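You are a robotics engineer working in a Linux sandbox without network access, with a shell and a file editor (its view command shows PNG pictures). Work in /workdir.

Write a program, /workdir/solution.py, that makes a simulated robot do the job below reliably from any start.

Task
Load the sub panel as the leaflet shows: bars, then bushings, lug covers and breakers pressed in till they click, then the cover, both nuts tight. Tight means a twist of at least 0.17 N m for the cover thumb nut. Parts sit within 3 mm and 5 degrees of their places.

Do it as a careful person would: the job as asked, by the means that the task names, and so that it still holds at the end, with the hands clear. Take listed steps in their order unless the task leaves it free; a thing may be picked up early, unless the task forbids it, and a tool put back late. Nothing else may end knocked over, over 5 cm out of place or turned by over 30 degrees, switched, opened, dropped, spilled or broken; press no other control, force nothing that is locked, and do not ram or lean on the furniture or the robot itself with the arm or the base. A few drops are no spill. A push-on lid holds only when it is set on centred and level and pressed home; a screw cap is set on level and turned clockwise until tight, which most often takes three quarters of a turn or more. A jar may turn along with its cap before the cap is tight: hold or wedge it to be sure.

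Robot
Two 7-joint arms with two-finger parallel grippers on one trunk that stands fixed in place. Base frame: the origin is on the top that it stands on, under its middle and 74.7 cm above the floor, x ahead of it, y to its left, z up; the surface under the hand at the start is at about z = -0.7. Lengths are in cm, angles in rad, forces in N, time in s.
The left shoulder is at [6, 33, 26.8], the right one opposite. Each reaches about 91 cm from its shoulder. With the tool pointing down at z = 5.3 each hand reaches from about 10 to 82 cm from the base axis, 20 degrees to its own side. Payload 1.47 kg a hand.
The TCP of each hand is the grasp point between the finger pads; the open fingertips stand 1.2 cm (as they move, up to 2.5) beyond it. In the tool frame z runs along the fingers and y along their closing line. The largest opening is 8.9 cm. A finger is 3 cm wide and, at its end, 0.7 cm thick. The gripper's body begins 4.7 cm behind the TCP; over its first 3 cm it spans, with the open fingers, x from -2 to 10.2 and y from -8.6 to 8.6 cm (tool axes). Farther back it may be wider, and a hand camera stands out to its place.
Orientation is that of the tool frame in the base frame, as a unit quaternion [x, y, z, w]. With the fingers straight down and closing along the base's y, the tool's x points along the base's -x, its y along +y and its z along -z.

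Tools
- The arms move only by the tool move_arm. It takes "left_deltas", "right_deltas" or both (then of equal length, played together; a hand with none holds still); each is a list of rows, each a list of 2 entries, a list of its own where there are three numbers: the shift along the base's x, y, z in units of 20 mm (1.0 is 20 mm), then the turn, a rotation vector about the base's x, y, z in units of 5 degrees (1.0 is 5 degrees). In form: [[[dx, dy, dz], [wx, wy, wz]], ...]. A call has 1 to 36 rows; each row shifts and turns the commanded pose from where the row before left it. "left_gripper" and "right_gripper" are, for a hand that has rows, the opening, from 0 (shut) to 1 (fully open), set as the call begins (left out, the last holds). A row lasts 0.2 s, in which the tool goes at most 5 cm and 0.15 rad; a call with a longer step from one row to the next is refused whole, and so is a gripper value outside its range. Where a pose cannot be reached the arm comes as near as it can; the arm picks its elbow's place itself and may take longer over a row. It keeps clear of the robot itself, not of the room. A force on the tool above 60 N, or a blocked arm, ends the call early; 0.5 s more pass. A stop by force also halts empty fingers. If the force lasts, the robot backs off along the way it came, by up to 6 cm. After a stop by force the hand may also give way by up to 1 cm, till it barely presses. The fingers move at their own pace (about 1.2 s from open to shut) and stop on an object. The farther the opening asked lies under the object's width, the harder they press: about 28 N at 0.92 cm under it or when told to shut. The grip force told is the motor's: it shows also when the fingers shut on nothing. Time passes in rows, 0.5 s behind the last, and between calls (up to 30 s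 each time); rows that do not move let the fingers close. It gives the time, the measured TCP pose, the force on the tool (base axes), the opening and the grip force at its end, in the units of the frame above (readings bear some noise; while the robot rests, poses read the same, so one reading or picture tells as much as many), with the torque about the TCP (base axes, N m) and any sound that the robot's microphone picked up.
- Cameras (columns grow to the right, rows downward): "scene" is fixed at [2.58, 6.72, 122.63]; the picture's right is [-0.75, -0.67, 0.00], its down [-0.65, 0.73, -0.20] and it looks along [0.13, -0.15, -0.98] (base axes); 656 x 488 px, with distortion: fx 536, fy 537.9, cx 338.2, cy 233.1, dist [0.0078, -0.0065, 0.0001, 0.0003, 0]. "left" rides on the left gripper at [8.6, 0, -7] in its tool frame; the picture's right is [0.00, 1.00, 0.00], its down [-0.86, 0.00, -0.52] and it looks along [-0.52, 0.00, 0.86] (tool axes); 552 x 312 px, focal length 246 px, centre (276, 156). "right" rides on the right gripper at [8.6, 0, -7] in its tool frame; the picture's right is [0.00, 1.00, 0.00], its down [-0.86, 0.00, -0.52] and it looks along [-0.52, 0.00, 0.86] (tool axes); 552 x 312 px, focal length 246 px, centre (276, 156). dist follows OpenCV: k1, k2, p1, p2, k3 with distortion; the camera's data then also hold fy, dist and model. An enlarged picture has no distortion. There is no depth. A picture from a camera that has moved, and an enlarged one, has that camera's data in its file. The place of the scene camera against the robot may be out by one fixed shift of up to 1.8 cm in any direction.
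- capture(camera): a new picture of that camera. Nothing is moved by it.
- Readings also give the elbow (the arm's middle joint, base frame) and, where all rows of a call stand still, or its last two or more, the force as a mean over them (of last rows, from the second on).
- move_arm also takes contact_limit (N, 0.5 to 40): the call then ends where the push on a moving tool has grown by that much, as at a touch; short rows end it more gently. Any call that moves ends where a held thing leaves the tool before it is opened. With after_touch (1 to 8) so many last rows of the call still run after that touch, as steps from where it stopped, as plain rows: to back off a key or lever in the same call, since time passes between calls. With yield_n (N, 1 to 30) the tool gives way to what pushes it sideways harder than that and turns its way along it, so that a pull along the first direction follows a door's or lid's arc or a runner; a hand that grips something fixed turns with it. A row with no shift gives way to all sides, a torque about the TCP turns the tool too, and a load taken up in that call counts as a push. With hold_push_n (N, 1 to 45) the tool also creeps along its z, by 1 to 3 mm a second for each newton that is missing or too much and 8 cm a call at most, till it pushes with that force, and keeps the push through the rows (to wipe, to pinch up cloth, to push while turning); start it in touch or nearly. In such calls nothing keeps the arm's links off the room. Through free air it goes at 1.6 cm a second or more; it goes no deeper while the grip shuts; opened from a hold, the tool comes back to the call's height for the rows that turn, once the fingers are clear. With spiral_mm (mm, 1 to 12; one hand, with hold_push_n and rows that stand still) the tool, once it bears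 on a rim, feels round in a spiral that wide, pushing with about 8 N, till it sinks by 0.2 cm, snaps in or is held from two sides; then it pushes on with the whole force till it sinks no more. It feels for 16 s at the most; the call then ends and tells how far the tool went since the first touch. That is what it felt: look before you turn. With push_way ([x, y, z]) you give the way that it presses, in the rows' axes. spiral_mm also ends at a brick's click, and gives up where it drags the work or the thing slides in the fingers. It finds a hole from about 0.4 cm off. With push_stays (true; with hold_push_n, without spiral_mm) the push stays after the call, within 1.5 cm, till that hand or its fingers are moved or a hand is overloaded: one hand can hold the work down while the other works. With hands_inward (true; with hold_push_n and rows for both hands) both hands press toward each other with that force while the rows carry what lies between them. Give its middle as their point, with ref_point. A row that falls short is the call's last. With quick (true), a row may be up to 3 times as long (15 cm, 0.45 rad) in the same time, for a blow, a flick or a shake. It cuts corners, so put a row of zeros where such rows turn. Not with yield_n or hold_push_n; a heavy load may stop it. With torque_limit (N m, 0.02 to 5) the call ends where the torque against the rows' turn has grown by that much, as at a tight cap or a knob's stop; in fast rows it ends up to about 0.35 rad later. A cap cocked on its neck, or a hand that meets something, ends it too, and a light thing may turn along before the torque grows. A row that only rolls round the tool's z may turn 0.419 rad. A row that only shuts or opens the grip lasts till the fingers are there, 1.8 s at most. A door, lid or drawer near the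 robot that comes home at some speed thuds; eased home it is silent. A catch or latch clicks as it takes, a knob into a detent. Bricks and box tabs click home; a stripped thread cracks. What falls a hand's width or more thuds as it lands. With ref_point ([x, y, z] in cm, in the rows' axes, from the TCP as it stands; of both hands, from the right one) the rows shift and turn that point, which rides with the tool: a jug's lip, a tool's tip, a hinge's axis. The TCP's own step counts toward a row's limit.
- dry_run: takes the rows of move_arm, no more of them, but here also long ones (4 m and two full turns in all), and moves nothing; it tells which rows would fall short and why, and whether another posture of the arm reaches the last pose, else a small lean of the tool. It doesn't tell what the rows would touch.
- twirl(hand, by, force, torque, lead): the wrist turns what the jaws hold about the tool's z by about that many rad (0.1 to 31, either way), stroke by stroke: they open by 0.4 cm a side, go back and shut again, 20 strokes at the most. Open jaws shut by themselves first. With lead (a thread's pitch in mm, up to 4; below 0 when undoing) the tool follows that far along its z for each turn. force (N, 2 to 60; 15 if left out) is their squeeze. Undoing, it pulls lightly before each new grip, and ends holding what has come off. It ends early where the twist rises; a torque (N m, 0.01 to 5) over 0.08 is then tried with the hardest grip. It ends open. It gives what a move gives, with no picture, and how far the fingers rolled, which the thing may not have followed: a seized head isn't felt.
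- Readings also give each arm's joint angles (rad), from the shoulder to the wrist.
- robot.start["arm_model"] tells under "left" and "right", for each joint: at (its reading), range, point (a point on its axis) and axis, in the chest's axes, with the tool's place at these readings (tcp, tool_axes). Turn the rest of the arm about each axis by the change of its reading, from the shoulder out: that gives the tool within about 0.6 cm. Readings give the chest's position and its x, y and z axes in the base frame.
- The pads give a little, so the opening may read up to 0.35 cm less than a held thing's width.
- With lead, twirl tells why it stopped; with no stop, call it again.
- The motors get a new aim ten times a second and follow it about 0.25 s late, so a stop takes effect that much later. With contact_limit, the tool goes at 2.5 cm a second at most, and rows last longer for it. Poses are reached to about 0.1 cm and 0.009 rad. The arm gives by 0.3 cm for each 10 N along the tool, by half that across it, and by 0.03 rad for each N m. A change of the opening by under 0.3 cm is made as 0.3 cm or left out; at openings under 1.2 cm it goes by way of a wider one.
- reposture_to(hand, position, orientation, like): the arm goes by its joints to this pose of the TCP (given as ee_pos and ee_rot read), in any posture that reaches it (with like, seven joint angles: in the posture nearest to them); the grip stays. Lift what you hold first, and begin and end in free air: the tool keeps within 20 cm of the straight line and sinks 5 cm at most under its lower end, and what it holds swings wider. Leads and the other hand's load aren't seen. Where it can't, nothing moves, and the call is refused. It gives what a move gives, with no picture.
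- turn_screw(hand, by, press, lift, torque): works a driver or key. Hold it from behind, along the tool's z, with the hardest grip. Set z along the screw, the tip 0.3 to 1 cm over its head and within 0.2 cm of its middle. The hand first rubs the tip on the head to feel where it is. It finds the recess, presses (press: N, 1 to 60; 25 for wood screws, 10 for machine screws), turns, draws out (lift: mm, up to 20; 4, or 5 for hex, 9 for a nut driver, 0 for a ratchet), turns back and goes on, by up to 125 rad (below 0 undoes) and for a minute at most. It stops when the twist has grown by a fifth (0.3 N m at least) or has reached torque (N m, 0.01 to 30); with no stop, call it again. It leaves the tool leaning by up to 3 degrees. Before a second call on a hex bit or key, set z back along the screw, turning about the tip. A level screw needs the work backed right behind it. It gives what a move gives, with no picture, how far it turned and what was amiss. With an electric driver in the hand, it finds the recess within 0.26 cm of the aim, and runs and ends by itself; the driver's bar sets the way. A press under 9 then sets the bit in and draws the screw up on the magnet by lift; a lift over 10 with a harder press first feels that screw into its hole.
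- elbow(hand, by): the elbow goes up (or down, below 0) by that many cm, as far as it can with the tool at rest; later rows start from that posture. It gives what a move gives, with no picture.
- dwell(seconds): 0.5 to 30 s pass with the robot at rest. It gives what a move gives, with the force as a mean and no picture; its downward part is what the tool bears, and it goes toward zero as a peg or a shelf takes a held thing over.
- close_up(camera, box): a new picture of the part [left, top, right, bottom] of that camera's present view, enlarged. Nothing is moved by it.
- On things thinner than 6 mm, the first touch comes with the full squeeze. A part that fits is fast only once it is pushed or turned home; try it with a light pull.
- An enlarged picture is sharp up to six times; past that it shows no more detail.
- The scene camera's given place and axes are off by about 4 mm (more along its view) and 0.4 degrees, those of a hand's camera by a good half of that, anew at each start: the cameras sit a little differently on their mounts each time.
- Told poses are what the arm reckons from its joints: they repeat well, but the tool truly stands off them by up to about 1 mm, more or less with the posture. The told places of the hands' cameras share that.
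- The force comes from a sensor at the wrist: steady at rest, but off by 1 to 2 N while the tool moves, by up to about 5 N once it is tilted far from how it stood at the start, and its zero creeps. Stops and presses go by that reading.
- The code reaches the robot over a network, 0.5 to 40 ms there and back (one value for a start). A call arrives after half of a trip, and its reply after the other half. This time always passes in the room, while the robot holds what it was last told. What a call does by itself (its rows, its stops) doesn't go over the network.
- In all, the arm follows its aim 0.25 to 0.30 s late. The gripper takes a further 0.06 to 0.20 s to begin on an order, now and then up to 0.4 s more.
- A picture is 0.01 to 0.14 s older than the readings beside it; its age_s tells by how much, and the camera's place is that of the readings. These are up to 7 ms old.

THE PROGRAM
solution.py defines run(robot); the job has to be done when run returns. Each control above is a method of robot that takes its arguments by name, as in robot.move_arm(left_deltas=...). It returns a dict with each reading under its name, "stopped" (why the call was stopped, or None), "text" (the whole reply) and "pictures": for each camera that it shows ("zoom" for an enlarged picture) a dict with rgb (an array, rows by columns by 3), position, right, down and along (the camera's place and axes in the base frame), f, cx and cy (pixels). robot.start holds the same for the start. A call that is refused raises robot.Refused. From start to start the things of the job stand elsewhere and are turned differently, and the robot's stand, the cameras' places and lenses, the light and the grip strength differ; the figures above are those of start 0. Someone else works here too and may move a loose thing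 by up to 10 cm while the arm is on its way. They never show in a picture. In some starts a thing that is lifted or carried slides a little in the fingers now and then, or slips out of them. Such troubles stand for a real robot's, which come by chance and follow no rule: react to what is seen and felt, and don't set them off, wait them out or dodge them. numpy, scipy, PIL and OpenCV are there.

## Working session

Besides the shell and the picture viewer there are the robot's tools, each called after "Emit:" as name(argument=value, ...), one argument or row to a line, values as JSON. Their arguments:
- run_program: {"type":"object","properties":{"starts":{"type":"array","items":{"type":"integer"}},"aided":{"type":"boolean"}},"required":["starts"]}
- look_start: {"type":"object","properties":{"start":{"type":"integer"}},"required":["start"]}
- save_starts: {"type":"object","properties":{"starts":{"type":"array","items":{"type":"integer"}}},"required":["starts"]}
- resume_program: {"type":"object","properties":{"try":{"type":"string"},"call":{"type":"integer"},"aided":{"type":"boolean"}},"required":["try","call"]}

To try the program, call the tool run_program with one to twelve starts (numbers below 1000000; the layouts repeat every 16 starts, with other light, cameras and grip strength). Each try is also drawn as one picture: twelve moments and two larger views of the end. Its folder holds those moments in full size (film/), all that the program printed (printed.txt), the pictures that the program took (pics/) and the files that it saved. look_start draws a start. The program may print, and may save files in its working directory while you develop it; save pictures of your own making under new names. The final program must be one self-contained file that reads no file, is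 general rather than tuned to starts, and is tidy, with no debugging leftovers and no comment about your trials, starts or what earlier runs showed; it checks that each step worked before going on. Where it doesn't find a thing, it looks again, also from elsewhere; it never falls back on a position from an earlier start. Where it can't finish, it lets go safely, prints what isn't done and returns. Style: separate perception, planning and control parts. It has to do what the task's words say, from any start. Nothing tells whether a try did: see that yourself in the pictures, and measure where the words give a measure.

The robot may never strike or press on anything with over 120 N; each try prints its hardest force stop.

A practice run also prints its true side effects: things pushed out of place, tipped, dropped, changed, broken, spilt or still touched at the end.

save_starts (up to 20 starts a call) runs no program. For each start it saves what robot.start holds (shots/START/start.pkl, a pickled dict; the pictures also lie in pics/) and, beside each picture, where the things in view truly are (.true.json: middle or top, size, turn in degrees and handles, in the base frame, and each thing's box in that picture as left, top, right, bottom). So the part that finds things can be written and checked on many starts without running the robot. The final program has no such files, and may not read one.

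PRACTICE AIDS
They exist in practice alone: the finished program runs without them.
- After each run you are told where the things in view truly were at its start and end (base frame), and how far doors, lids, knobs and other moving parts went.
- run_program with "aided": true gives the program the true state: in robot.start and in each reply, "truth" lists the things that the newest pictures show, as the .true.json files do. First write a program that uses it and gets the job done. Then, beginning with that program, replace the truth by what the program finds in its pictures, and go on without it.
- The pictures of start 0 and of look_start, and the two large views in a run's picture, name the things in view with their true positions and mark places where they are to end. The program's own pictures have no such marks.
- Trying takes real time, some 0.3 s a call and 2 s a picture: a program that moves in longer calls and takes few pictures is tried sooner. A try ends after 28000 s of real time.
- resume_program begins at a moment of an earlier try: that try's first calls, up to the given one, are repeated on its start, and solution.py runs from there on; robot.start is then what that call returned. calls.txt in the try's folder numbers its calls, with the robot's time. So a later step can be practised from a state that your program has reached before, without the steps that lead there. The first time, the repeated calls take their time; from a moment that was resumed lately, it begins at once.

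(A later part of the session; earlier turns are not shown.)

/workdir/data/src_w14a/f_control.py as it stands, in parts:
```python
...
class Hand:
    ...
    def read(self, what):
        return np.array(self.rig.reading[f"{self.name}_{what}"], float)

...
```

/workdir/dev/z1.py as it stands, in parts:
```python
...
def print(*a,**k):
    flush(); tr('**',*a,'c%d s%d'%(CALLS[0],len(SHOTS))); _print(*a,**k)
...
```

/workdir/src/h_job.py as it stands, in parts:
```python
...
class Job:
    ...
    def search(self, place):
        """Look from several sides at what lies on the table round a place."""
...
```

View /workdir/runs/064_start125/film.png

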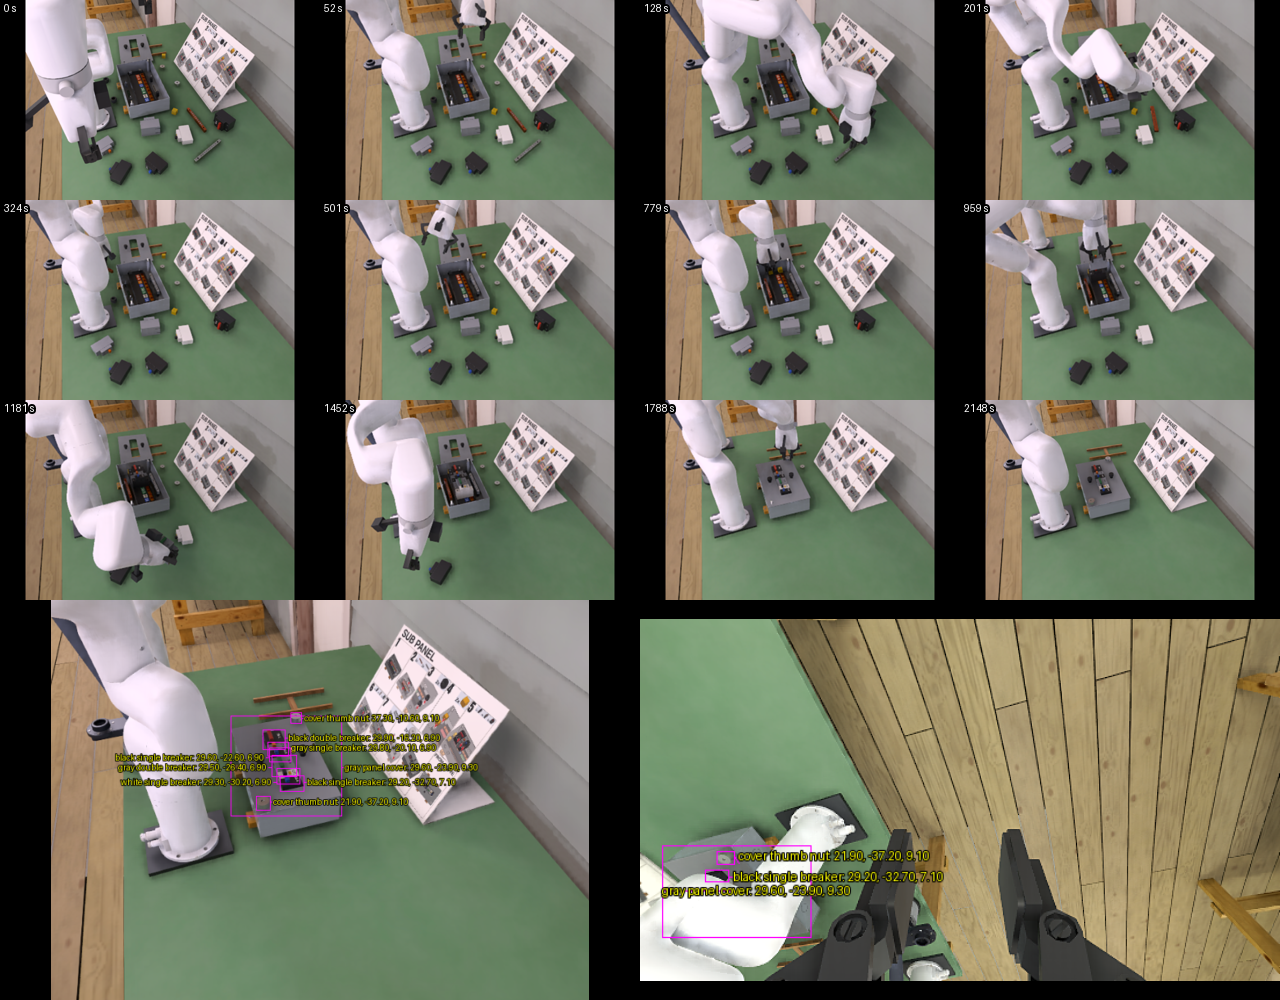

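```bash
cd /workdir && cat dev/z1.py | head -120; cat dev/harness.py | head -80
```

```text
JOB=[None]; LINES=[]; T0=time.time(); _print=print
def tr(*a):
    LINES.append(' '.join(str(x) for x in a)); open('trace.txt','w').write('\n'.join(LINES)+'\n')
def print(*a,**k):
    flush(); tr('**',*a,'c%d s%d'%(CALLS[0],len(SHOTS))); _print(*a,**k)
def f(v,n=2): return '['+' '.join('%.*f'%(n,x) for x in np.ravel(v))+']'
def wrap(owner,name,after,before=None):
    g=globals() if owner is None else None
    fn=g[name] if g else getattr(owner,name)
    def w(*a,**k):
        c=before(*a,**k) if before else None
        r=fn(*a,**k)
        if after: after(r,c,*a,**k)
        return r
    if g: g[name]=w
    else: setattr(owner,name,w)
LASTFIT=[None]
def _fit(r,c,*a,**k): LASTFIT[0]=r
wrap(None,'fit',_fit)
def _fih(r,c,kind,pose,view,bl):
    a,b=inverse(view.tool)@pose,inverse(view.tool)@r[0]
    tr('  inhand',f(b[:3,3]-a[:3,3]),f(np.degrees(gap(a,b)[3:]),1),'%.2f'%r[1],'s%d'%view.number); SHOTS[view.number]['fits']=[(kind.name,r[0])]; SHOTS[view.number]['prior']=pose
wrap(None,'find_in_hand',_fih)
def _meas(r,c,sk,hand,part,held,goal):
    P=r[1]@inverse(goal)@sk.scene.panel; SHOTS[-1]['fits']=[(part.kind.name,hand.pose@r[0]),('panel',P)]; LINES[-1]+=' panel '+f(gap(goal,r[1])[:3]@hand.pose[:3,:3])+' %.2f'%LASTFIT[0][1]
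wrap(Skills,'measure',_meas)
def _rec0(kind,pose,view,bl): SHOTS[view.number]['fits']=[(kind.name,pose)]; SHOTS[view.number]['prior']=pose
def _recog(r,c,kind,pose,view,bl):
    SHOTS[view.number]['fits']=[(kind.name,r[0])]; g=gap(pose,r[0]); tr('  seen',f(g[:3]),f(np.degrees(g[3:]),0),'s%d'%view.number,'' if max(r[1],key=r[1].get) is kind else 'AS '+f(list(r[1].values())))
wrap(None,'recognise',_recog,_rec0)
def _pin(r,c,kind,pose,views,bl):
    if views: SHOTS[-1]['fits']=[(kind.name,r)]; LINES[-1]+=' '+f(gap(pose,r)[:3])+'%.2f'%LASTFIT[0][1]
wrap(None,'pinpoint',_pin)
def _shows(r,c,kind,pose,view,bl,*w):
    if w: LINES[-1]+='(%.2f)'%LASTFIT[0][1]; return
    flush(); SHOTS[-1]['fits']=[(kind.name,LASTFIT[0][0])]; SHOTS[-1]['prior']=pose; m=(pose@kind.middle)[:3,3]
    tr('  shows',r,f(gap(pose,LASTFIT[0][0])[:3]),'%.2f'%LASTFIT[0][1],'s%d'%view.number,[(f(np.array(t['centre'])-m,1),t.get('tilt')) for t in TRUTH[0] if length(np.array(t['centre'])-m)<1.5])
wrap(None,'shows_at',_shows)
GOAL=[np.eye(4)]; BUF=[]
def _fw0(hand,goal,lead): GOAL[0]=goal; BUF.clear()
def flush(*a,**k):
    if BUF: tr('   ',' '.join(BUF)[:900]); BUF.clear()
wrap(Hand,'find_way_in',lambda *a:BUF.append('|'),_fw0)
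def _bear(r,c,hand,push,idle):
    d=gap(GOAL[0],hand.pose)[:3]; BUF.append('%.2f/%.0f%s%s'%(d[2],r[2],'(%.0f)'%length(r[:2]) if length(r[:2])>4 else '','!' if hand.rig.clicks>c else ''))
wrap(Hand,'bear',_bear,lambda hand,*a:hand.rig.clicks)
def _feel(r,c,hand,goal,limit=6,pace=0):
    if limit==3.0:
        d=gap(GOAL[0],hand.pose)[:3]; BUF.append('[%.2f,%.2f>%.2f]'%(*d[:2]@GOAL[0][:2,:2],d[2]))
wrap(Hand,'feel',_feel)
TRUTH=[[]]
def _tr(r,c,rig,tool,**k):
    if 'truth' in r: TRUTH[0]=r['truth']
    if tool=='twirl': BUF.append('twirl:%s/%s'%(r.get('fingers rolled'),(r['stopped'] or 'None')[:28]))
    for l in r['text'].splitlines():
        if l.startswith('heard') and 'snap' not in l: flush(); tr('  ',l,'c%d'%CALLS[0])
wrap(Rig,'call',_tr)
def _pic(r,c,*a): SHOTS[-1]['truth']=TRUTH[0]
wrap(Hand,'picture',_pic)
def _perf0(sk,m,seat):
    flush(); t=m.take.pose@m.grip.tool; pickle.dump(state(JOB[0]),open('ck_%d.pkl'%CALLS[0],'wb'))
    tr(m.part.kind.name,m.hand.name,'SEAT' if m.seats else 'PASS' if m.then else 'to '+f(m.leave.pose[:2,3],0)+'up%.0f'%m.leave.pose[2,2],'from',f(m.part.middle,1),'up%.1f'%m.part.pose[2,2],'w%.1f tilt%.0f cost%.0f'%(m.grip.width,np.degrees(np.arccos(-t[2,2].clip(-1,1))),m.cost),'c%d t%.0f'%(CALLS[0],time.time()-T0))
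wrap(Skills,'perform',flush,_perf0)
def _sp(r,c,hand):
    d=gap(GOAL[0],hand.pose)[:3]; BUF.append('spiral[%.2f,%.2f>%.2f]'%(*d[:2]@GOAL[0][:2,:2],d[2]))
wrap(Hand,'spiral',_sp)
wrap(Skills,'press_home',None,lambda *a:BUF.append('FINGERTIP'))
wrap(Hand,'screw_down',lambda r,c,hand,goal,*w:BUF.append('screwed %s strokes %d z%.2f'%(r,(CALLS[0]-c)//4,hand.height-goal[2,3])),lambda *a:CALLS[0])
def _rv0(S,views,area):
    if S.top is not None: pickle.dump(dict(state(JOB[0]),views=[v.number for v in views],area=vars(area)),open('rv_%d.pkl'%CALLS[0],'wb'))
    return list(S.parts)
def _rv(r,c,S,views,area):
    tr('  review',f(area.poses[0,:2,3],0),'c%d t%.0f'%(CALLS[0],time.time()-T0),'gone',[p.kind.name for p in c if p not in S.parts],'new',[p.kind.name+f(p.middle,1)+'up%.1f'%p.pose[2,2] for p in S.parts if p not in c] if c else '','missing',[k.name for k in S.missing()],'strays',len(S.strays.poses))
wrap(Scene,'review',_rv,_rv0)
def _spot0(S,kind,region,views): pickle.dump(dict(state(JOB[0]),views=[v.number for v in views],area=vars(region),kind=kind.name),open('rv_%d.pkl'%CALLS[0],'wb'))
def _spot(r,c,S,kind,region,views):
    p=r[0]
    for v in views: SHOTS[v.number]['fits']=[(kind.name,p.pose)]
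    tr('  spot',f(region.poses[0,:3,3],0),f(region.halves[0,:1],0),'c%d s%d+%d t%.0f'%(CALLS[0],views[0].number if views else 0,len(views),time.time()-T0),f(p.middle,1),'tilt%.0f sup%.2f'%(np.degrees(np.arccos(p.pose[2,2].clip(-1,1))),r[1]),[(t['name'][-9:],t.get('tilt')) for t in TRUTH[0] if length(np.array(t['centre'])-p.middle)<0.8])
wrap(Scene,'spot',_spot,_spot0)
def _ji(r,c,job,robot): JOB[0]=job; START[0]=START[0] or robot.start
wrap(Job,'__init__',_ji)
def _srch(job,place): tr('  search',f(place,1))
wrap(Job,'search',None,_srch)
_run=run
def run(robot):
    try:
        _run(robot); job=JOB[0]; P=job.scene.panel
        for h in job.hands:
            q=job.planner.viewpoint(h,P[:3,3]+(0,0,38),P[:3,3]+(0,0,9)) if P is not None else None
            if q is not None: job.skills.go(h,q); cv2.imwrite('end.png',h.focus(CASE.at(P),2).rgb[...,::-1]); job.stand_back(); break
    finally: flush(); tr('end c%d t%.0f sim%.0f'%(CALLS[0],time.time()-T0,JOB[0].rig.reading['time'])); finish()
def resume(robot,ck):
    job=begin(robot,ck); to_do=list(SEATS)[sum(p.seated for p in job.scene.parts):]
    try:
        while to_do: job.install(to_do[0]); to_do.pop(0)
        print('done')
    except Trouble as e: print('FAILED',e)
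    finally: flush(); finish()
    job.stand_back()
# ---- dev harness
import pickle, time, os, re
np.set_printoptions(precision=2,suppress=True,linewidth=170)
K={s.kind.name:s.kind for s in SEATS}
SHOTS=[]; CALLS=[0]; VERBOSE=[False]; LOGF=[]
_vinit=View.__init__
def _rec(self,shot,lens,tool,opening,posture=None):
    _vinit(self,shot,lens,tool,opening,posture); self.number=len(SHOTS)
    SHOTS.append(dict(shot=dict(shot),fix=lens.fix,table=lens.table,grey=lens.grey,tool=tool,opening=opening,call=CALLS[0]))
View.__init__=_rec
_call=Rig.call
def _logged(self,tool,**a):
    try: r=_call(self,tool,**a)
    except Trouble as e:
        CALLS[0]+=1; LOGF.append('%d %s %s\n   %s'%(CALLS[0],tool,{k:v for k,v in a.items() if 'deltas' not in k},self.reading.get('text','')+'\nstopped RAISED '+str(e))); raise
    CALLS[0]+=1
    LOGF.append('%d %s %s\n   %s'%(CALLS[0],tool,{k:v for k,v in a.items() if 'deltas' not in k},r['text']))
    return r
Rig.call=_logged
def p6(T): return np.r_[T[:3,3],np.degrees(Rotation.from_matrix(T[:3,:3]).as_rotvec())]
def state(job):
    S=job.scene
    return dict(start={k:v for k,v in START[0].items() if k!='pictures'},lens={h.name:vars(h.lens) for h in job.hands},table=S.table,top=vars(S.top),panel=S.panel,
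      fixtures=vars(S.fixtures),strays=vars(S.strays),parts=[(p.kind.name,p.pose,p.seated) for p in S.parts],call=CALLS[0])
def checkpoint(job,name):
    pickle.dump(state(job),open('ck_%s.pkl'%name,'wb')); print('checkpoint',name,'call',CALLS[0],'t %.0f'%job.rig.reading['time'])
START=[None]
def begin(robot,ck=None):
    if ck is None:
        START[0]=robot.start; return Job(robot)
    d=pickle.load(open(ck,'rb')); now=robot.start; START[0]=d['start']
    class Proxy:
        start=d['start']
        def __getattr__(s,n): return getattr(robot,n)
    job=Job(Proxy()); CALLS[0]=d['call']
    job.rig.reading=now if 'left_ee_pos' in now else robot.dwell(seconds=0.5)
    for h in job.hands: vars(h.lens).update(d['lens'][h.name])
    S=job.scene; S.table,S.top,S.panel=d['table'],Shape(**d['top']),d['panel']
    S.fixtures=Shape(**d['fixtures']); S.strays=Shape(**d['strays'])+Shape(**d.get('rest',{})); S.parts[:]=[Part(K[n],T,s) for n,T,s in d['parts']]
    return job
def finish(first=0):
    pickle.dump(SHOTS[first:],open('shots.pkl','wb')); open('log.txt','w').write('\n'.join(LOGF))
def brief(job,hand,tag=''):
    r=job.rig.reading; t=r['text']
    print(tag,'F',np.array(r[hand.name+'_wrist_force']),'open',r[hand.name+'_opening'],'stop:',r['stopped'],'| sound:',r.get('sound'))
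```

```bash
cd /workdir && ls runs | tail -40 | tr '\n' ' '; echo; grep -h "shows" runs/063_start109/trace.txt | cut -c1-200 | head -30
```

```text
053_start53 054_start50 054_start66 054_start69 055_start50 056_start50 057_start50 058_start50 059_start85 059_start89 060_start100 060_start102 060_start106 060_start96 060_start97 060_start98 060_start99 061_start103 061_start104 061_start107 061_start108 061_start109 061_start110 061_start111 062_start119 062_start120 062_start123 062_start124 063_start103 063_start107 063_start109 063_start110 063_start112 063_start113 064_start125 064_start126 064_start127 064_start128 064_start129 064_start130 
  shows True [-0.08 -0.03 -0.00] 0.86 s124 [('[0.0 -0.1 0.0]', 0)]
  shows True [0.01 -0.08 -0.00] 0.93 s135 [('[0.1 -0.0 -0.0]', 0)]
  shows True [0.03 -0.02 0.01] 0.83 s294 [('[0.0 0.0 0.1]', 0)]
  shows True [0.04 -0.05 0.01] 0.87 s305 [('[-0.0 0.0 0.1]', 0)]
  shows True [0.02 -0.03 -0.00] 0.74 s316 [('[0.1 0.1 0.1]', 0)]
  shows True [-0.01 -0.01 -0.00] 0.81 s383 [('[0.0 0.0 0.1]', 0)]
  shows True [0.01 0.04 -0.00] 0.68 s442 [('[0.0 0.1 0.1]', 0)]
  shows True [-0.03 0.02 0.01] 0.74 s461 [('[0.1 0.0 0.3]', 0)]
  shows True [-0.01 0.00 0.01] 0.87 s472 [('[0.0 -0.0 0.3]', 0)]
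  shows True [0.02 0.03 0.01] 0.79 s535 [('[-0.0 -0.0 0.3]', 0)]
  shows True [0.03 -0.04 -0.05] 0.83 s544 [('[-0.1 0.0 0.0]', 0)]
  shows True [-0.07 -0.11 0.00] 0.90 s591 [('[-0.0 -0.1 -0.0]', 0)]
  shows True [0.03 -0.02 0.00] 0.87 s602 [('[-0.0 -0.0 0.0]', 0)]
```

```bash
cd /workdir && python3 - <<'E'
import glob,re,collections
rows=[]
for f in sorted(glob.glob('runs/0[3-6]*/trace.txt')):
    L=open(f).read().split('\n'); cur=None; buf=''
    zs=[]
    for l in L:
        if l and not l.startswith((' ','*')): cur=l; buf=''
        elif l.startswith('    '): buf+=l.strip()+' '
        elif l.startswith('  shows') and cur and 'breaker' in cur:
            m=re.search(r"\('\[(\S+) (\S+) (\S+)\]', (\S+)\)",l)
            if m: zs.append((float(m.group(3)),cur[:16],buf))
    if len(zs)>=3:
        lo=sorted(z[0] for z in zs)[1]
        print(f[5:18],' '.join('%.1f'%z[0] for z in zs))
        for z in zs:
            if z[0]-lo>0.15: print('      ',z)
E
```

```text
039_start17/t 0.0 0.1 0.0 0.0 0.0 0.0
040_start20/t 0.1 -0.0 -0.0 -0.0 -0.0 0.0
040_start21/t 0.0 0.0 -0.0 0.0 0.0 0.0
040_start23/t 0.1 0.1 0.1 0.1 0.1 0.1
040_start24/t 0.0 0.0 0.0 0.0 0.0 0.0
040_start25/t 0.1 0.1 0.1 0.1 0.1 0.0
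047_start35/t 0.0 0.0 0.0 0.0 0.0
047_start36/t -0.0 -0.0 0.0 0.0 0.0 -0.0
047_start37/t 0.0 0.0 0.0 0.0 0.0 0.0
047_start38/t 0.1 0.1 0.1 0.1 0.1 0.1
047_start39/t 0.1 0.1 0.2 0.1 0.2 0.1
053_start33/t 0.1 0.1 0.1 0.1 0.1 0.1
053_start41/t 0.1 0.1 0.1 0.1 0.0 0.0
053_start43/t 0.1 0.1 0.1 0.1 0.2 0.1
053_start44/t 0.0 0.1 0.2 0.2 0.1 0.1
053_start46/t 0.1 0.1 0.1 0.1 0.1 0.1
053_start47/t 0.1 0.1 0.1 0.1 0.1 0.1
059_start85/t 0.0 0.0 0.0 0.0 0.0 0.1
059_start89/t 0.1 0.1 0.1 0.1 0.1 0.1
060_start100/ 0.1 0.1 0.1 0.1 0.0 0.1
060_start102/ 0.1 0.1 0.0 0.1 0.1 0.1
060_start106/ 0.0 0.1 0.1 0.1 0.0 0.0
060_start96/t 0.1 0.1 0.1 0.1 0.1 0.1
060_start97/t 0.1 0.1 0.1 0.1 0.1 0.1
060_start98/t 0.1 0.1 0.2 0.1 -0.0 0.1
060_start99/t 0.0 0.0 0.0 0.0 0.0 0.0
061_start103/ 0.1 0.1 0.1 0.1 0.1 0.1
061_start104/ 0.0 -0.0 -0.0 0.0 -0.0 0.0
061_start107/ 0.2 0.2 0.2 0.2 0.1
061_start108/ 0.1 0.1 0.1 0.1 0.1 0.1
061_start109/ 0.1 0.3 0.3 0.3 0.2
061_start110/ 0.1 0.1 0.1 0.1 0.0 0.1
061_start111/ 0.1 0.1 0.1 0.1 0.1 0.1
063_start103/ 0.1 0.1 0.1
063_start107/ 0.1 0.2 0.1 0.1 0.1
063_start109/ 0.1 0.1 0.1 0.3 0.3 0.3
       (0.3, '30 A breaker rig', '[-0.07,-0.02>0.10] 0.10/2 0.09/5 0.09/5 0.09/3 | 0.09/7 0.08/11 0.06/19(5) -0.04/33(18)! 0.31/0(7) 0.30/0(7) 0.22/1(4) 0.22/0 0.20/0 ')
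       (0.3, 'GFI breaker righ', '[0.00,-0.01>0.31] 0.17/0 0.02/0 -0.04/2 | -0.05/6 -0.07/12(5) -0.17/7! -0.17/9 -0.17/4 -0.17/10(8) 0.25/1 0.24/1 ')
       (0.3, '15 A breaker rig', '[-0.09,-0.02>0.49] 0.46/0 0.30/-0 0.15/-0 -0.02/-0 | -0.04/6 -0.05/11(5) -0.05/19(7) -0.14/17! -0.14/12(5) -0.11/6 0.16/0(6) 0.15/0(5) 0.12/-0 ')
063_start110/ 0.1 0.1 0.1 0.0 0.0 0.0
063_start112/ 0.1 0.1 0.2 0.1 0.1 0.1
063_start113/ 0.1 0.1 0.1 0.0 0.0
```

```bash
cd /workdir && grep -n -A4 "breaker.*SEAT" runs/063_start109/trace.txt | grep -v "seen" | cut -c1-260 | head -50; grep -n -B2 -A45 "^class Seat" src/b_models.py | sed -n 1,70p
```

```text
80:60 A breaker right SEAT from [52.0 -58.0 2.4] up1.0 w4.4 tilt0 cost7 c965 t1727
82-  inhand [0.02 -0.09 0.01] [1.0 0.0 0.2] 0.80 s314 panel [0.04 -0.04 0.09] 0.72
83-    [-0.06,-0.01>0.13] 0.10/2 0.08/5 0.08/5 0.09/3 0.09/3 | 0.03/7 0.02/13 -0.05/16! -0.05/3(6) -0.05/1(5) -0.05/0 -0.05/-0 -0.05/1
84-  shows True [0.02 -0.03 -0.00] 0.74 s316 [('[0.1 0.1 0.1]', 0)]
--
90:20 A breaker right SEAT from [52.0 -58.0 2.4] up1.0 w4.4 tilt0 cost11 c1044 t1837
92-** DROP at [0.1 7.7] z14
93-** Looking again: dropped. c1064 s329
94-  search [37.3 -24.3 14.0]
--
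105:20 A breaker left SEAT from [58.0 26.0 2.4] up1.0 w4.4 tilt0 cost12 c1233 t2134
107-  inhand [0.03 -0.03 0.02] [0.3 -0.0 -0.0] 0.61 s381 panel [-0.02 -0.07 0.06] 0.73
108-    [-0.07,-0.02>0.08] 0.08/2 0.08/4 0.08/4 0.08/4 | 0.07/7 0.07/10 0.06/14(5) -0.05/16(5)! -0.05/6 -0.05/4 -0.05/3 -0.05/1 -0.05/1
109-  shows True [-0.01 -0.01 -0.00] 0.81 s383 [('[0.0 0.0 0.1]', 0)]
--
118:15 A breaker right SEAT from [26.0 -64.0 2.4] up1.0 w4.4 tilt0 cost11 c1359 t2305
120-** Looking again: the part slipped out of the fingers. c1376 s416
121-  search [25.7 -64.1 8.0]
122-  review [26 -64] c1401 t2333 gone [] new ['15 A breaker[26.3 -64.2 2.4]up1.0'] missing [] strays 12
--
124:15 A breaker right SEAT from [26.3 -64.2 2.3] up1.0 w4.4 tilt0 cost15 c1415 t2353
126-  inhand [-0.01 0.01 0.00] [-0.3 -0.0 -0.4] 0.74 s440 panel [0.00 -0.03 0.09] 0.83
127-    [-0.01,-0.03>1.02] 0.93/2 0.90/1 0.75/0 0.60/0 0.48/0 0.35/0 0.22/0 0.09/-0 -0.00/2 | -0.01/6 -0.02/13 -0.01/17(5) -0.10/20(5)! -0.13/7 -0.15/-8(13) -0.15/-4(9) -0.15/0
128-  shows True [0.01 0.04 -0.00] 0.68 s442 [('[0.0 0.1 0.1]', 0)]
--
136:30 A breaker right SEAT from [26.0 -64.0 2.4] up1.0 w4.4 tilt0 cost9 c1525 t2519
138-  inhand [-0.00 -0.02 -0.01] [0.1 0.0 0.3] 0.90 s459 panel [-0.07 0.03 0.10] 0.81
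139-    [-0.07,-0.02>0.10] 0.10/2 0.09/5 0.09/5 0.09/3 | 0.09/7 0.08/11 0.06/19(5) -0.04/33(18)!
140-   heard: pop c1558
--
145:GFI breaker right SEAT from [36.0 -56.0 2.4] up1.0 w4.4 tilt0 cost11 c1590 t2599
147-  inhand [0.02 0.03 0.01] [-0.3 0.0 -0.2] 0.76 s470 panel [-0.09 0.02 0.07] 0.71
148-    [0.00,-0.01>0.31] 0.17/0 0.02/0 -0.04/2 | -0.05/6 -0.07/12(5) -0.17/7! -0.17/9 -0.17/4 -0.17/10(8)
149-   heard: pop c1623
--
157:15 A breaker right SEAT from [28.0 -54.0 2.4] up1.0 w4.4 tilt0 cost13 c1675 t2701
159-** Looking again: the part slipped out of the fingers. c1689 s485
160-  search [28.1 -53.7 8.1]
161-  review [28 -54] c1714 t2731 gone ['bushing'] new ['15 A breaker[27.9 -53.6 2.4]up1.0'] missing ['bushing'] strays 8
--
163:15 A breaker right SEAT from [27.9 -53.6 2.4] up1.0 w4.4 tilt0 cost17 c1727 t2751
165-** Looking again: the part slipped out of the fingers. c1741 s509
166-  search [28.0 -53.4 8.1]
167-  review [28 -53] c1767 t2787 gone [] new ['15 A breaker[24.4 -51.9 2.5]up1.0'] missing ['bushing'] strays 9
--
169:15 A breaker right SEAT from [24.3 -51.8 2.4] up1.0 w4.4 tilt0 cost22 c1782 t2807
171-  inhand [-0.00 0.03 -0.01] [-0.3 0.0 0.2] 0.77 s533 panel [-0.06 -0.00 0.08] 0.70
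172-    [-0.09,-0.02>0.49] 0.46/0 0.30/-0 0.15/-0 -0.02/-0 | -0.04/6 -0.05/11(5) -0.05/19(7) -0.14/17! -0.14/12(5) -0.11/6
173-   heard: pop c1821
178-
179-@dataclass(frozen=True, eq=False)
180:class Seat:
181-    """A place in the panel for a part."""
182-
183-    kind: Kind
184-    pose: np.ndarray    # in the panel's frame
185-    lead: float         # how far above its place the part first meets the panel
186-    clicks: bool = False
187-    proud: float = 0.0  # how far above its place the gripper still has to be well clear
188-    thread: float = 0.0  # how far it is screwed down
189-    aside: float = 0.0  # how far along x it keeps from its neighbour on the way down
190-
191-
192-# The steps of the leaflet, in their order.
193-SEATS = (Seat(NEUTRAL_BAR, shift(0, PIN_Y, POST_TOP), 1.2),
194-         Seat(GROUND_BAR, shift(0, -PIN_Y, POST_TOP), 1.2),
195-         *(Seat(BUSHING, shift(HOLE_X, y, FLOOR - 0.8), 0.8, True, 0.4) for y in (HOLE_Y, -HOLE_Y)),
196-         *(Seat(LUG_COVER, shift(LUG_X, y, LUG_FOOT), 1.4, True, 0.3) for y in (LUG_Y, -LUG_Y)),
197-         *(Seat(BREAKERS[label], shift(x * PITCH, 0, PAN), 1.1, True, aside=0.4)
198-           for label, x, _ in WAYS),
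199-         Seat(COVER, shift(z=RIM), STUD_TOP - RIM),
200-         *(Seat(NUT, shift(x, y, RIM + COVER_THICK), STUD_TOP - RIM - COVER_THICK, thread=0.6)
201-           for x, y in STUDS))
202-KINDS = tuple(dict.fromkeys(seat.kind for seat in SEATS))
203-
204-# What belongs to the robot's stand: the camera mast and the arms' base plates.
205-MAST = (cylinder(0, 0, 11.0, (-2, 9)) + box((-11, 7.5), 3.0, (9, 12))
206-        + cylinder(0, 0, 5.0, (0, 70)).at(shift(-0.5, 0, 11) @ turn("y", -12))
207-        + box((-24, 0), 9.0, (70, 92)))
208-PLATES = union(box((-4, 13.6), (26.4 * s, 39.6 * s), (-2, 0))
209-               + cylinder(6, 33 * s, 12.8, (0, 1.2)) for s in (-1, 1))
210-COLUMNS = union(cylinder(6, 33 * s, 11.0, (0, 32)) for s in (-1, 1))
211-
212-# The robot lets neither hand come nearer to the columns than this.
213-KEEP_OUT = union(cylinder(x, 33 * s, 13.5, heights) for s in (-1, 1)
214-                 for x, heights in ((6.5, (-5, 32)), (7.2, (1, 9.6)), (7.7, (2.5, 9.6))))
215-
216-OPEN = 8.88
217-CAMERA = np.array([[0, -0.8555, -0.5178, 8.6], [1, 0, 0, 0],
218-                   [0, -0.5178, 0.8555, -7.0], [0, 0, 0, 1]])
219-# The pads of the fully open fingers, as the camera sees them.
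220-PADS = union(box(1.47, (4.47 * s, 5.27 * s), (-2.6, 1.15)) for s in (-1, 1))
221-# Capsules round the right arm standing straight up, from its shoulder: the
222-# number of joints before the link, two ends and a radius.
223-LINKS = ((0, (0, 0, -22), (0, 0, -11), 5.0),
224-         (1, (0, 0, -11), (0, 0, 0), 5.0), (1, (0, 0, 0), (0, 5, 0), 5.2),
225-         (2, (0, 8.5, 0), (0, 8.5, 11), 5.2), (2, (0, 8.5, 11), (0, 0, 15), 5.0),
```

```bash
cd /workdir && grep -h "heard" runs/*/trace.txt | sed 's/ c[0-9]*$//' | sort | uniq -c | sort -rn | head; grep -c "heard: .*pop" runs/*/trace.txt | grep -v ":0"; grep -h "^heard" runs/06[0-3]*/log.txt | sort | uniq -c | sort -rn | head
```

```text
     52    heard: thud
      9    heard: pop
      3    heard: thud, thud
      1    heard: thud, thud, thud
runs/053_start43/trace.txt:1
runs/060_start98/trace.txt:1
runs/061_start109/trace.txt:4
runs/063_start109/trace.txt:3
    179 heard: snap
     28 heard: thud
      8 heard: pop
      2 heard: thud, thud
```

```bash
cd /workdir && cat dev/lg.py; python3 dev/lg.py 063_start109 1552 1564 | cut -c1-220;  python3 dev/lg.py 063_start109 1615 1627 | cut -c1-220
```

```text
import sys,re,glob
t=open(glob.glob(f'/workdir/runs/{sys.argv[1]}*/log.txt')[0]).read(); h=sys.argv[2]; a,b=int(sys.argv[3]),int(sys.argv[4])
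for blk in re.split(r'\n(?=\d+ [a-z_]+ \{)',t):
    n=int(blk.split()[0])
    if a<=n<=b:
        g=lambda k:(re.search(h+'_'+k+r': (.*)',blk) or [0,''])[1].replace(' ','')
        head=blk.split('\n')[0]; head=re.sub(r"'(position|like|orientation|box)': \[.*?\],? ?",'',head).replace("'",'')
        print(head[:60],g('ee_pos'),'F',g('wrist_force'),'T',g('wrist_torque'),g('opening'),g('grip_force'),*[l[:90] for l in blk.split('\n') if 'heard' in l or l.startswith('stopped')])Traceback (most recent call last):
  File "/workdir/dev/lg.py", line 2, in <module>
    t=open(glob.glob(f'/workdir/runs/{sys.argv[1]}*/log.txt')[0]).read(); h=sys.argv[2]; a,b=int(sys.argv[3]),int(sys.argv[4])
                                                                                                                  ~~~~~~~~^^^
IndexError: list index out of range
Traceback (most recent call last):
  File "/workdir/dev/lg.py", line 2, in <module>
    t=open(glob.glob(f'/workdir/runs/{sys.argv[1]}*/log.txt')[0]).read(); h=sys.argv[2]; a,b=int(sys.argv[3]),int(sys.argv[4])
                                                                                                                  ~~~~~~~~^^^
IndexError: list index out of range
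```

```bash
cd /workdir && python3 dev/lg.py 063_start109 right 1552 1563 | cut -c1-170; echo;  python3 dev/lg.py 063_start109 right 1616 1626 | cut -c1-170; echo; python3 dev/lg.py 063_start109 right 1815 1824 | cut -c1-170; for r in 053_start43 060_start98 061_start109; do grep -B3 -A2 "heard: pop" runs/$r/trace.txt | grep -v "seen\|inhand" | cut -c1-230; done
```

```text
1552 move_arm {} [29.49,-26.33,10.29] F [0.4,1.3,2.9] T [-0.13,0.0,-0.03] 4.4 27.7
1553 move_arm {} [29.42,-26.35,10.29] F [0.8,1.5,0.7] T [-0.13,0.04,-0.04] 4.4 27.6
1554 move_arm {} [29.47,-26.33,10.29] F [-0.6,0.8,5.4] T [-0.13,0.12,-0.04] 4.4 28.0
1555 move_arm {} [29.48,-26.33,10.28] F [-1.3,1.1,9.5] T [-0.13,0.15,-0.08] 4.4 28.1
1556 move_arm {} [29.52,-26.33,10.26] F [-4.6,0.8,17.3] T [-0.22,0.34,-0.18] 4.4 27.5
1557 move_arm {} [29.47,-26.35,10.16] F [-17.4,-2.6,31.4] T [0.34,-0.67,-0.15] 4.4 27.6 heard: snap
1558 move_arm {} [29.27,-26.37,10.51] F [7.6,1.6,-1.5] T [-0.11,-0.38,-0.26] 4.4 28.0 heard: pop
1559 move_arm {} [29.3,-26.38,10.5] F [6.8,3.4,-1.7] T [-0.03,-0.28,-0.15] 4.4 27.5
1560 move_arm {} [29.35,-26.35,10.42] F [4.4,2.5,-1.2] T [-0.06,-0.11,-0.08] 4.4 28.0
1561 move_arm {} [29.36,-26.35,10.42] F [3.9,2.8,-1.7] T [-0.08,-0.13,-0.08] 4.4 28.1
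1562 move_arm {} [29.37,-26.31,10.4] F [3.7,0.5,-1.4] T [-0.14,-0.1,-0.1] 4.4 28.0
1563 move_arm {right_gripper: 0.5405405405405406} [29.37,-26.31,10.4] F [0.5,1.3,0.3] T [-0.15,0.08,-0.04] 4.84 0.1

1616 move_arm {} [29.29,-30.63,10.3] F [-0.4,2.1,0.4] T [-0.12,0.12,-0.04] 4.4 28.0
1617 move_arm {} [29.3,-30.62,10.29] F [-1.8,1.7,5.1] T [-0.13,0.26,-0.06] 4.4 28.0
1618 move_arm {} [29.32,-30.6,10.27] F [-4.5,1.0,10.6] T [-0.13,0.4,-0.09] 4.4 27.5
1619 move_arm {} [29.29,-30.62,10.17] F [3.4,-0.6,6.3] T [-0.46,1.36,0.02] 4.36 28.1 heard: snap
1620 move_arm {} [29.28,-30.63,10.17] F [-0.5,3.3,7.5] T [-0.16,0.55,0.22] 4.36 28.3
1621 move_arm {} [29.29,-30.62,10.17] F [0.5,-2.1,2.9] T [-0.19,0.59,-0.32] 4.4 27.8
1622 move_arm {} [29.29,-30.62,10.17] F [-8.0,0.1,9.3] T [0.19,-0.52,-0.1] 4.4 28.1
1623 move_arm {} [29.19,-30.64,10.59] F [2.9,1.9,-0.1] T [-0.13,0.05,-0.06] 4.4 27.8 heard: pop
1624 move_arm {} [29.19,-30.64,10.58] F [3.3,1.7,0.2] T [-0.11,0.0,-0.05] 4.4 27.9
1625 move_arm {right_gripper: 0.5405405405405406} [29.14,-30.66,10.52] F [0.7,1.2,0.4] T [-0.15,0.1,-0.03] 4.84 0.1
1626 move_arm {} [29.06,-30.68,19.39] F [0.8,1.2,0.3] T [-0.14,0.12,-0.05] 4.84 0.1

1815 move_arm {} [29.22,-33.13,10.28] F [-1.0,2.1,4.7] T [-0.18,0.25,-0.07] 4.4 28.0
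1816 move_arm {} [29.23,-33.16,10.27] F [-3.6,4.0,10.2] T [-0.05,0.35,-0.03] 4.4 27.9
1817 move_arm {} [29.24,-33.09,10.27] F [-6.4,1.4,17.7] T [-0.22,0.48,-0.15] 4.4 28.3
1818 move_arm {} [29.18,-33.1,10.18] F [0.1,3.5,15.8] T [-0.22,0.82,0.21] 4.4 27.8 heard: snap
1819 move_arm {} [29.19,-33.1,10.18] F [-4.2,-0.4,10.9] T [0.01,0.14,-0.46] 4.4 27.8
1820 move_arm {} [29.17,-33.09,10.21] F [-1.4,-0.1,4.7] T [0.04,-0.73,-0.22] 4.36 27.8
1821 move_arm {} [29.04,-33.12,10.48] F [6.8,2.6,-0.9] T [-0.17,-0.25,-0.13] 4.4 27.9 heard: pop
1822 move_arm {} [29.05,-33.12,10.47] F [6.3,2.1,-0.5] T [-0.2,-0.17,-0.12] 4.4 28.4
1823 move_arm {} [29.12,-33.09,10.44] F [4.3,1.6,-1.2] T [-0.26,-0.09,-0.1] 4.4 27.2
1824 move_arm {right_gripper: 0.5405405405405406} [28.99,-33.13,10.44] F [0.9,1.8,0.5] T [-0.23,0.13,-0.05] 4.84 0.1
    [-0.01,-0.02>0.07] 0.07/2 0.06/4 0.06/4 0.06/4 | 0.06/8 0.05/13 0.05/19(5) 0.04/24(6) -0.07/21(4)! -0.05/20(9) 0.03/-7(11) 0.02/10(4)
   heard: pop c993
    0.31/0(5) 0.28/1(4)
  shows True [0.02 -0.03 0.00] 0.78 s268 [('[0.1 -0.0 0.2]', 0)]
    [-0.02,-0.02>1.17] 1.06/0 0.86/1 0.73/0 0.65/1 0.65/1 0.64/4 0.58/4 0.57/5 0.57/6 spiral[-0.17,0.02>-0.09] | -0.09/0(6) -0.09/-1
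   heard: pop c563
  shows True [0.06 0.02 0.01] 0.76 s139 [('[0.0 -0.0 0.1]', 0)]
15 A breaker right to [46 -10]up1 from [49.4 -19.6 0.4] up-0.0 w7.6 tilt45 cost14 c565 t893
    [0.02,0.01>0.05] 0.05/4 0.05/4 0.05/4 0.05/4 | 0.04/6 0.03/14(5) -0.09/24(12)! -0.10/-13(18) -0.12/5 -0.14/13(9)
   heard: pop c909
    0.27/1 0.23/0
  shows True [0.01 0.07 0.01] 0.92 s265 [('[0.1 0.2 0.3]', 0)]
--
    [0.00,-0.02>0.71] 0.63/1 0.61/2 0.43/1 0.28/0 0.22/-0 0.05/0 0.00/2 0.00/4 0.00/4 0.00/4 0.00/4 | 0.00/6 0.00/13 -0.01/18(5) -0.14/19! -0.13/6 -0.12/1(4) -0.11/10(6)
   heard: pop c1118
    0.23/0(4) 0.23/0(4)
  shows True [0.02 0.08 0.01] 0.78 s316 [('[0.1 0.0 0.3]', 0)]
--
    [0.03,0.02>0.13] 0.10/2 0.10/5 0.10/5 0.10/3 | 0.08/8 0.08/12 0.07/19(6) -0.02/26(12)! -0.05/6
   heard: pop c1208
    0.30/-0(7) 0.29/1(6) 0.27/-1(4) 0.27/1
  shows True [-0.02 -0.02 0.01] 0.70 s331 [('[0.1 -0.0 0.3]', 0)]
--
    [-0.01,-0.05>0.77] 0.73/1 0.64/1 0.55/2 0.39/0 0.27/0 0.15/0 0.11/0 -0.07/0 | -0.08/6 -0.12/11(5) -0.14/18(6) -0.21/29(16)!
   heard: pop c1845
    0.08/1(6) 0.03/1(5) 0.03/1(5) 0.04/-0 0.04/-0
  shows True [0.01 0.09 0.00] 0.85 s473 [('[-0.0 0.1 0.2]', 0)]
```

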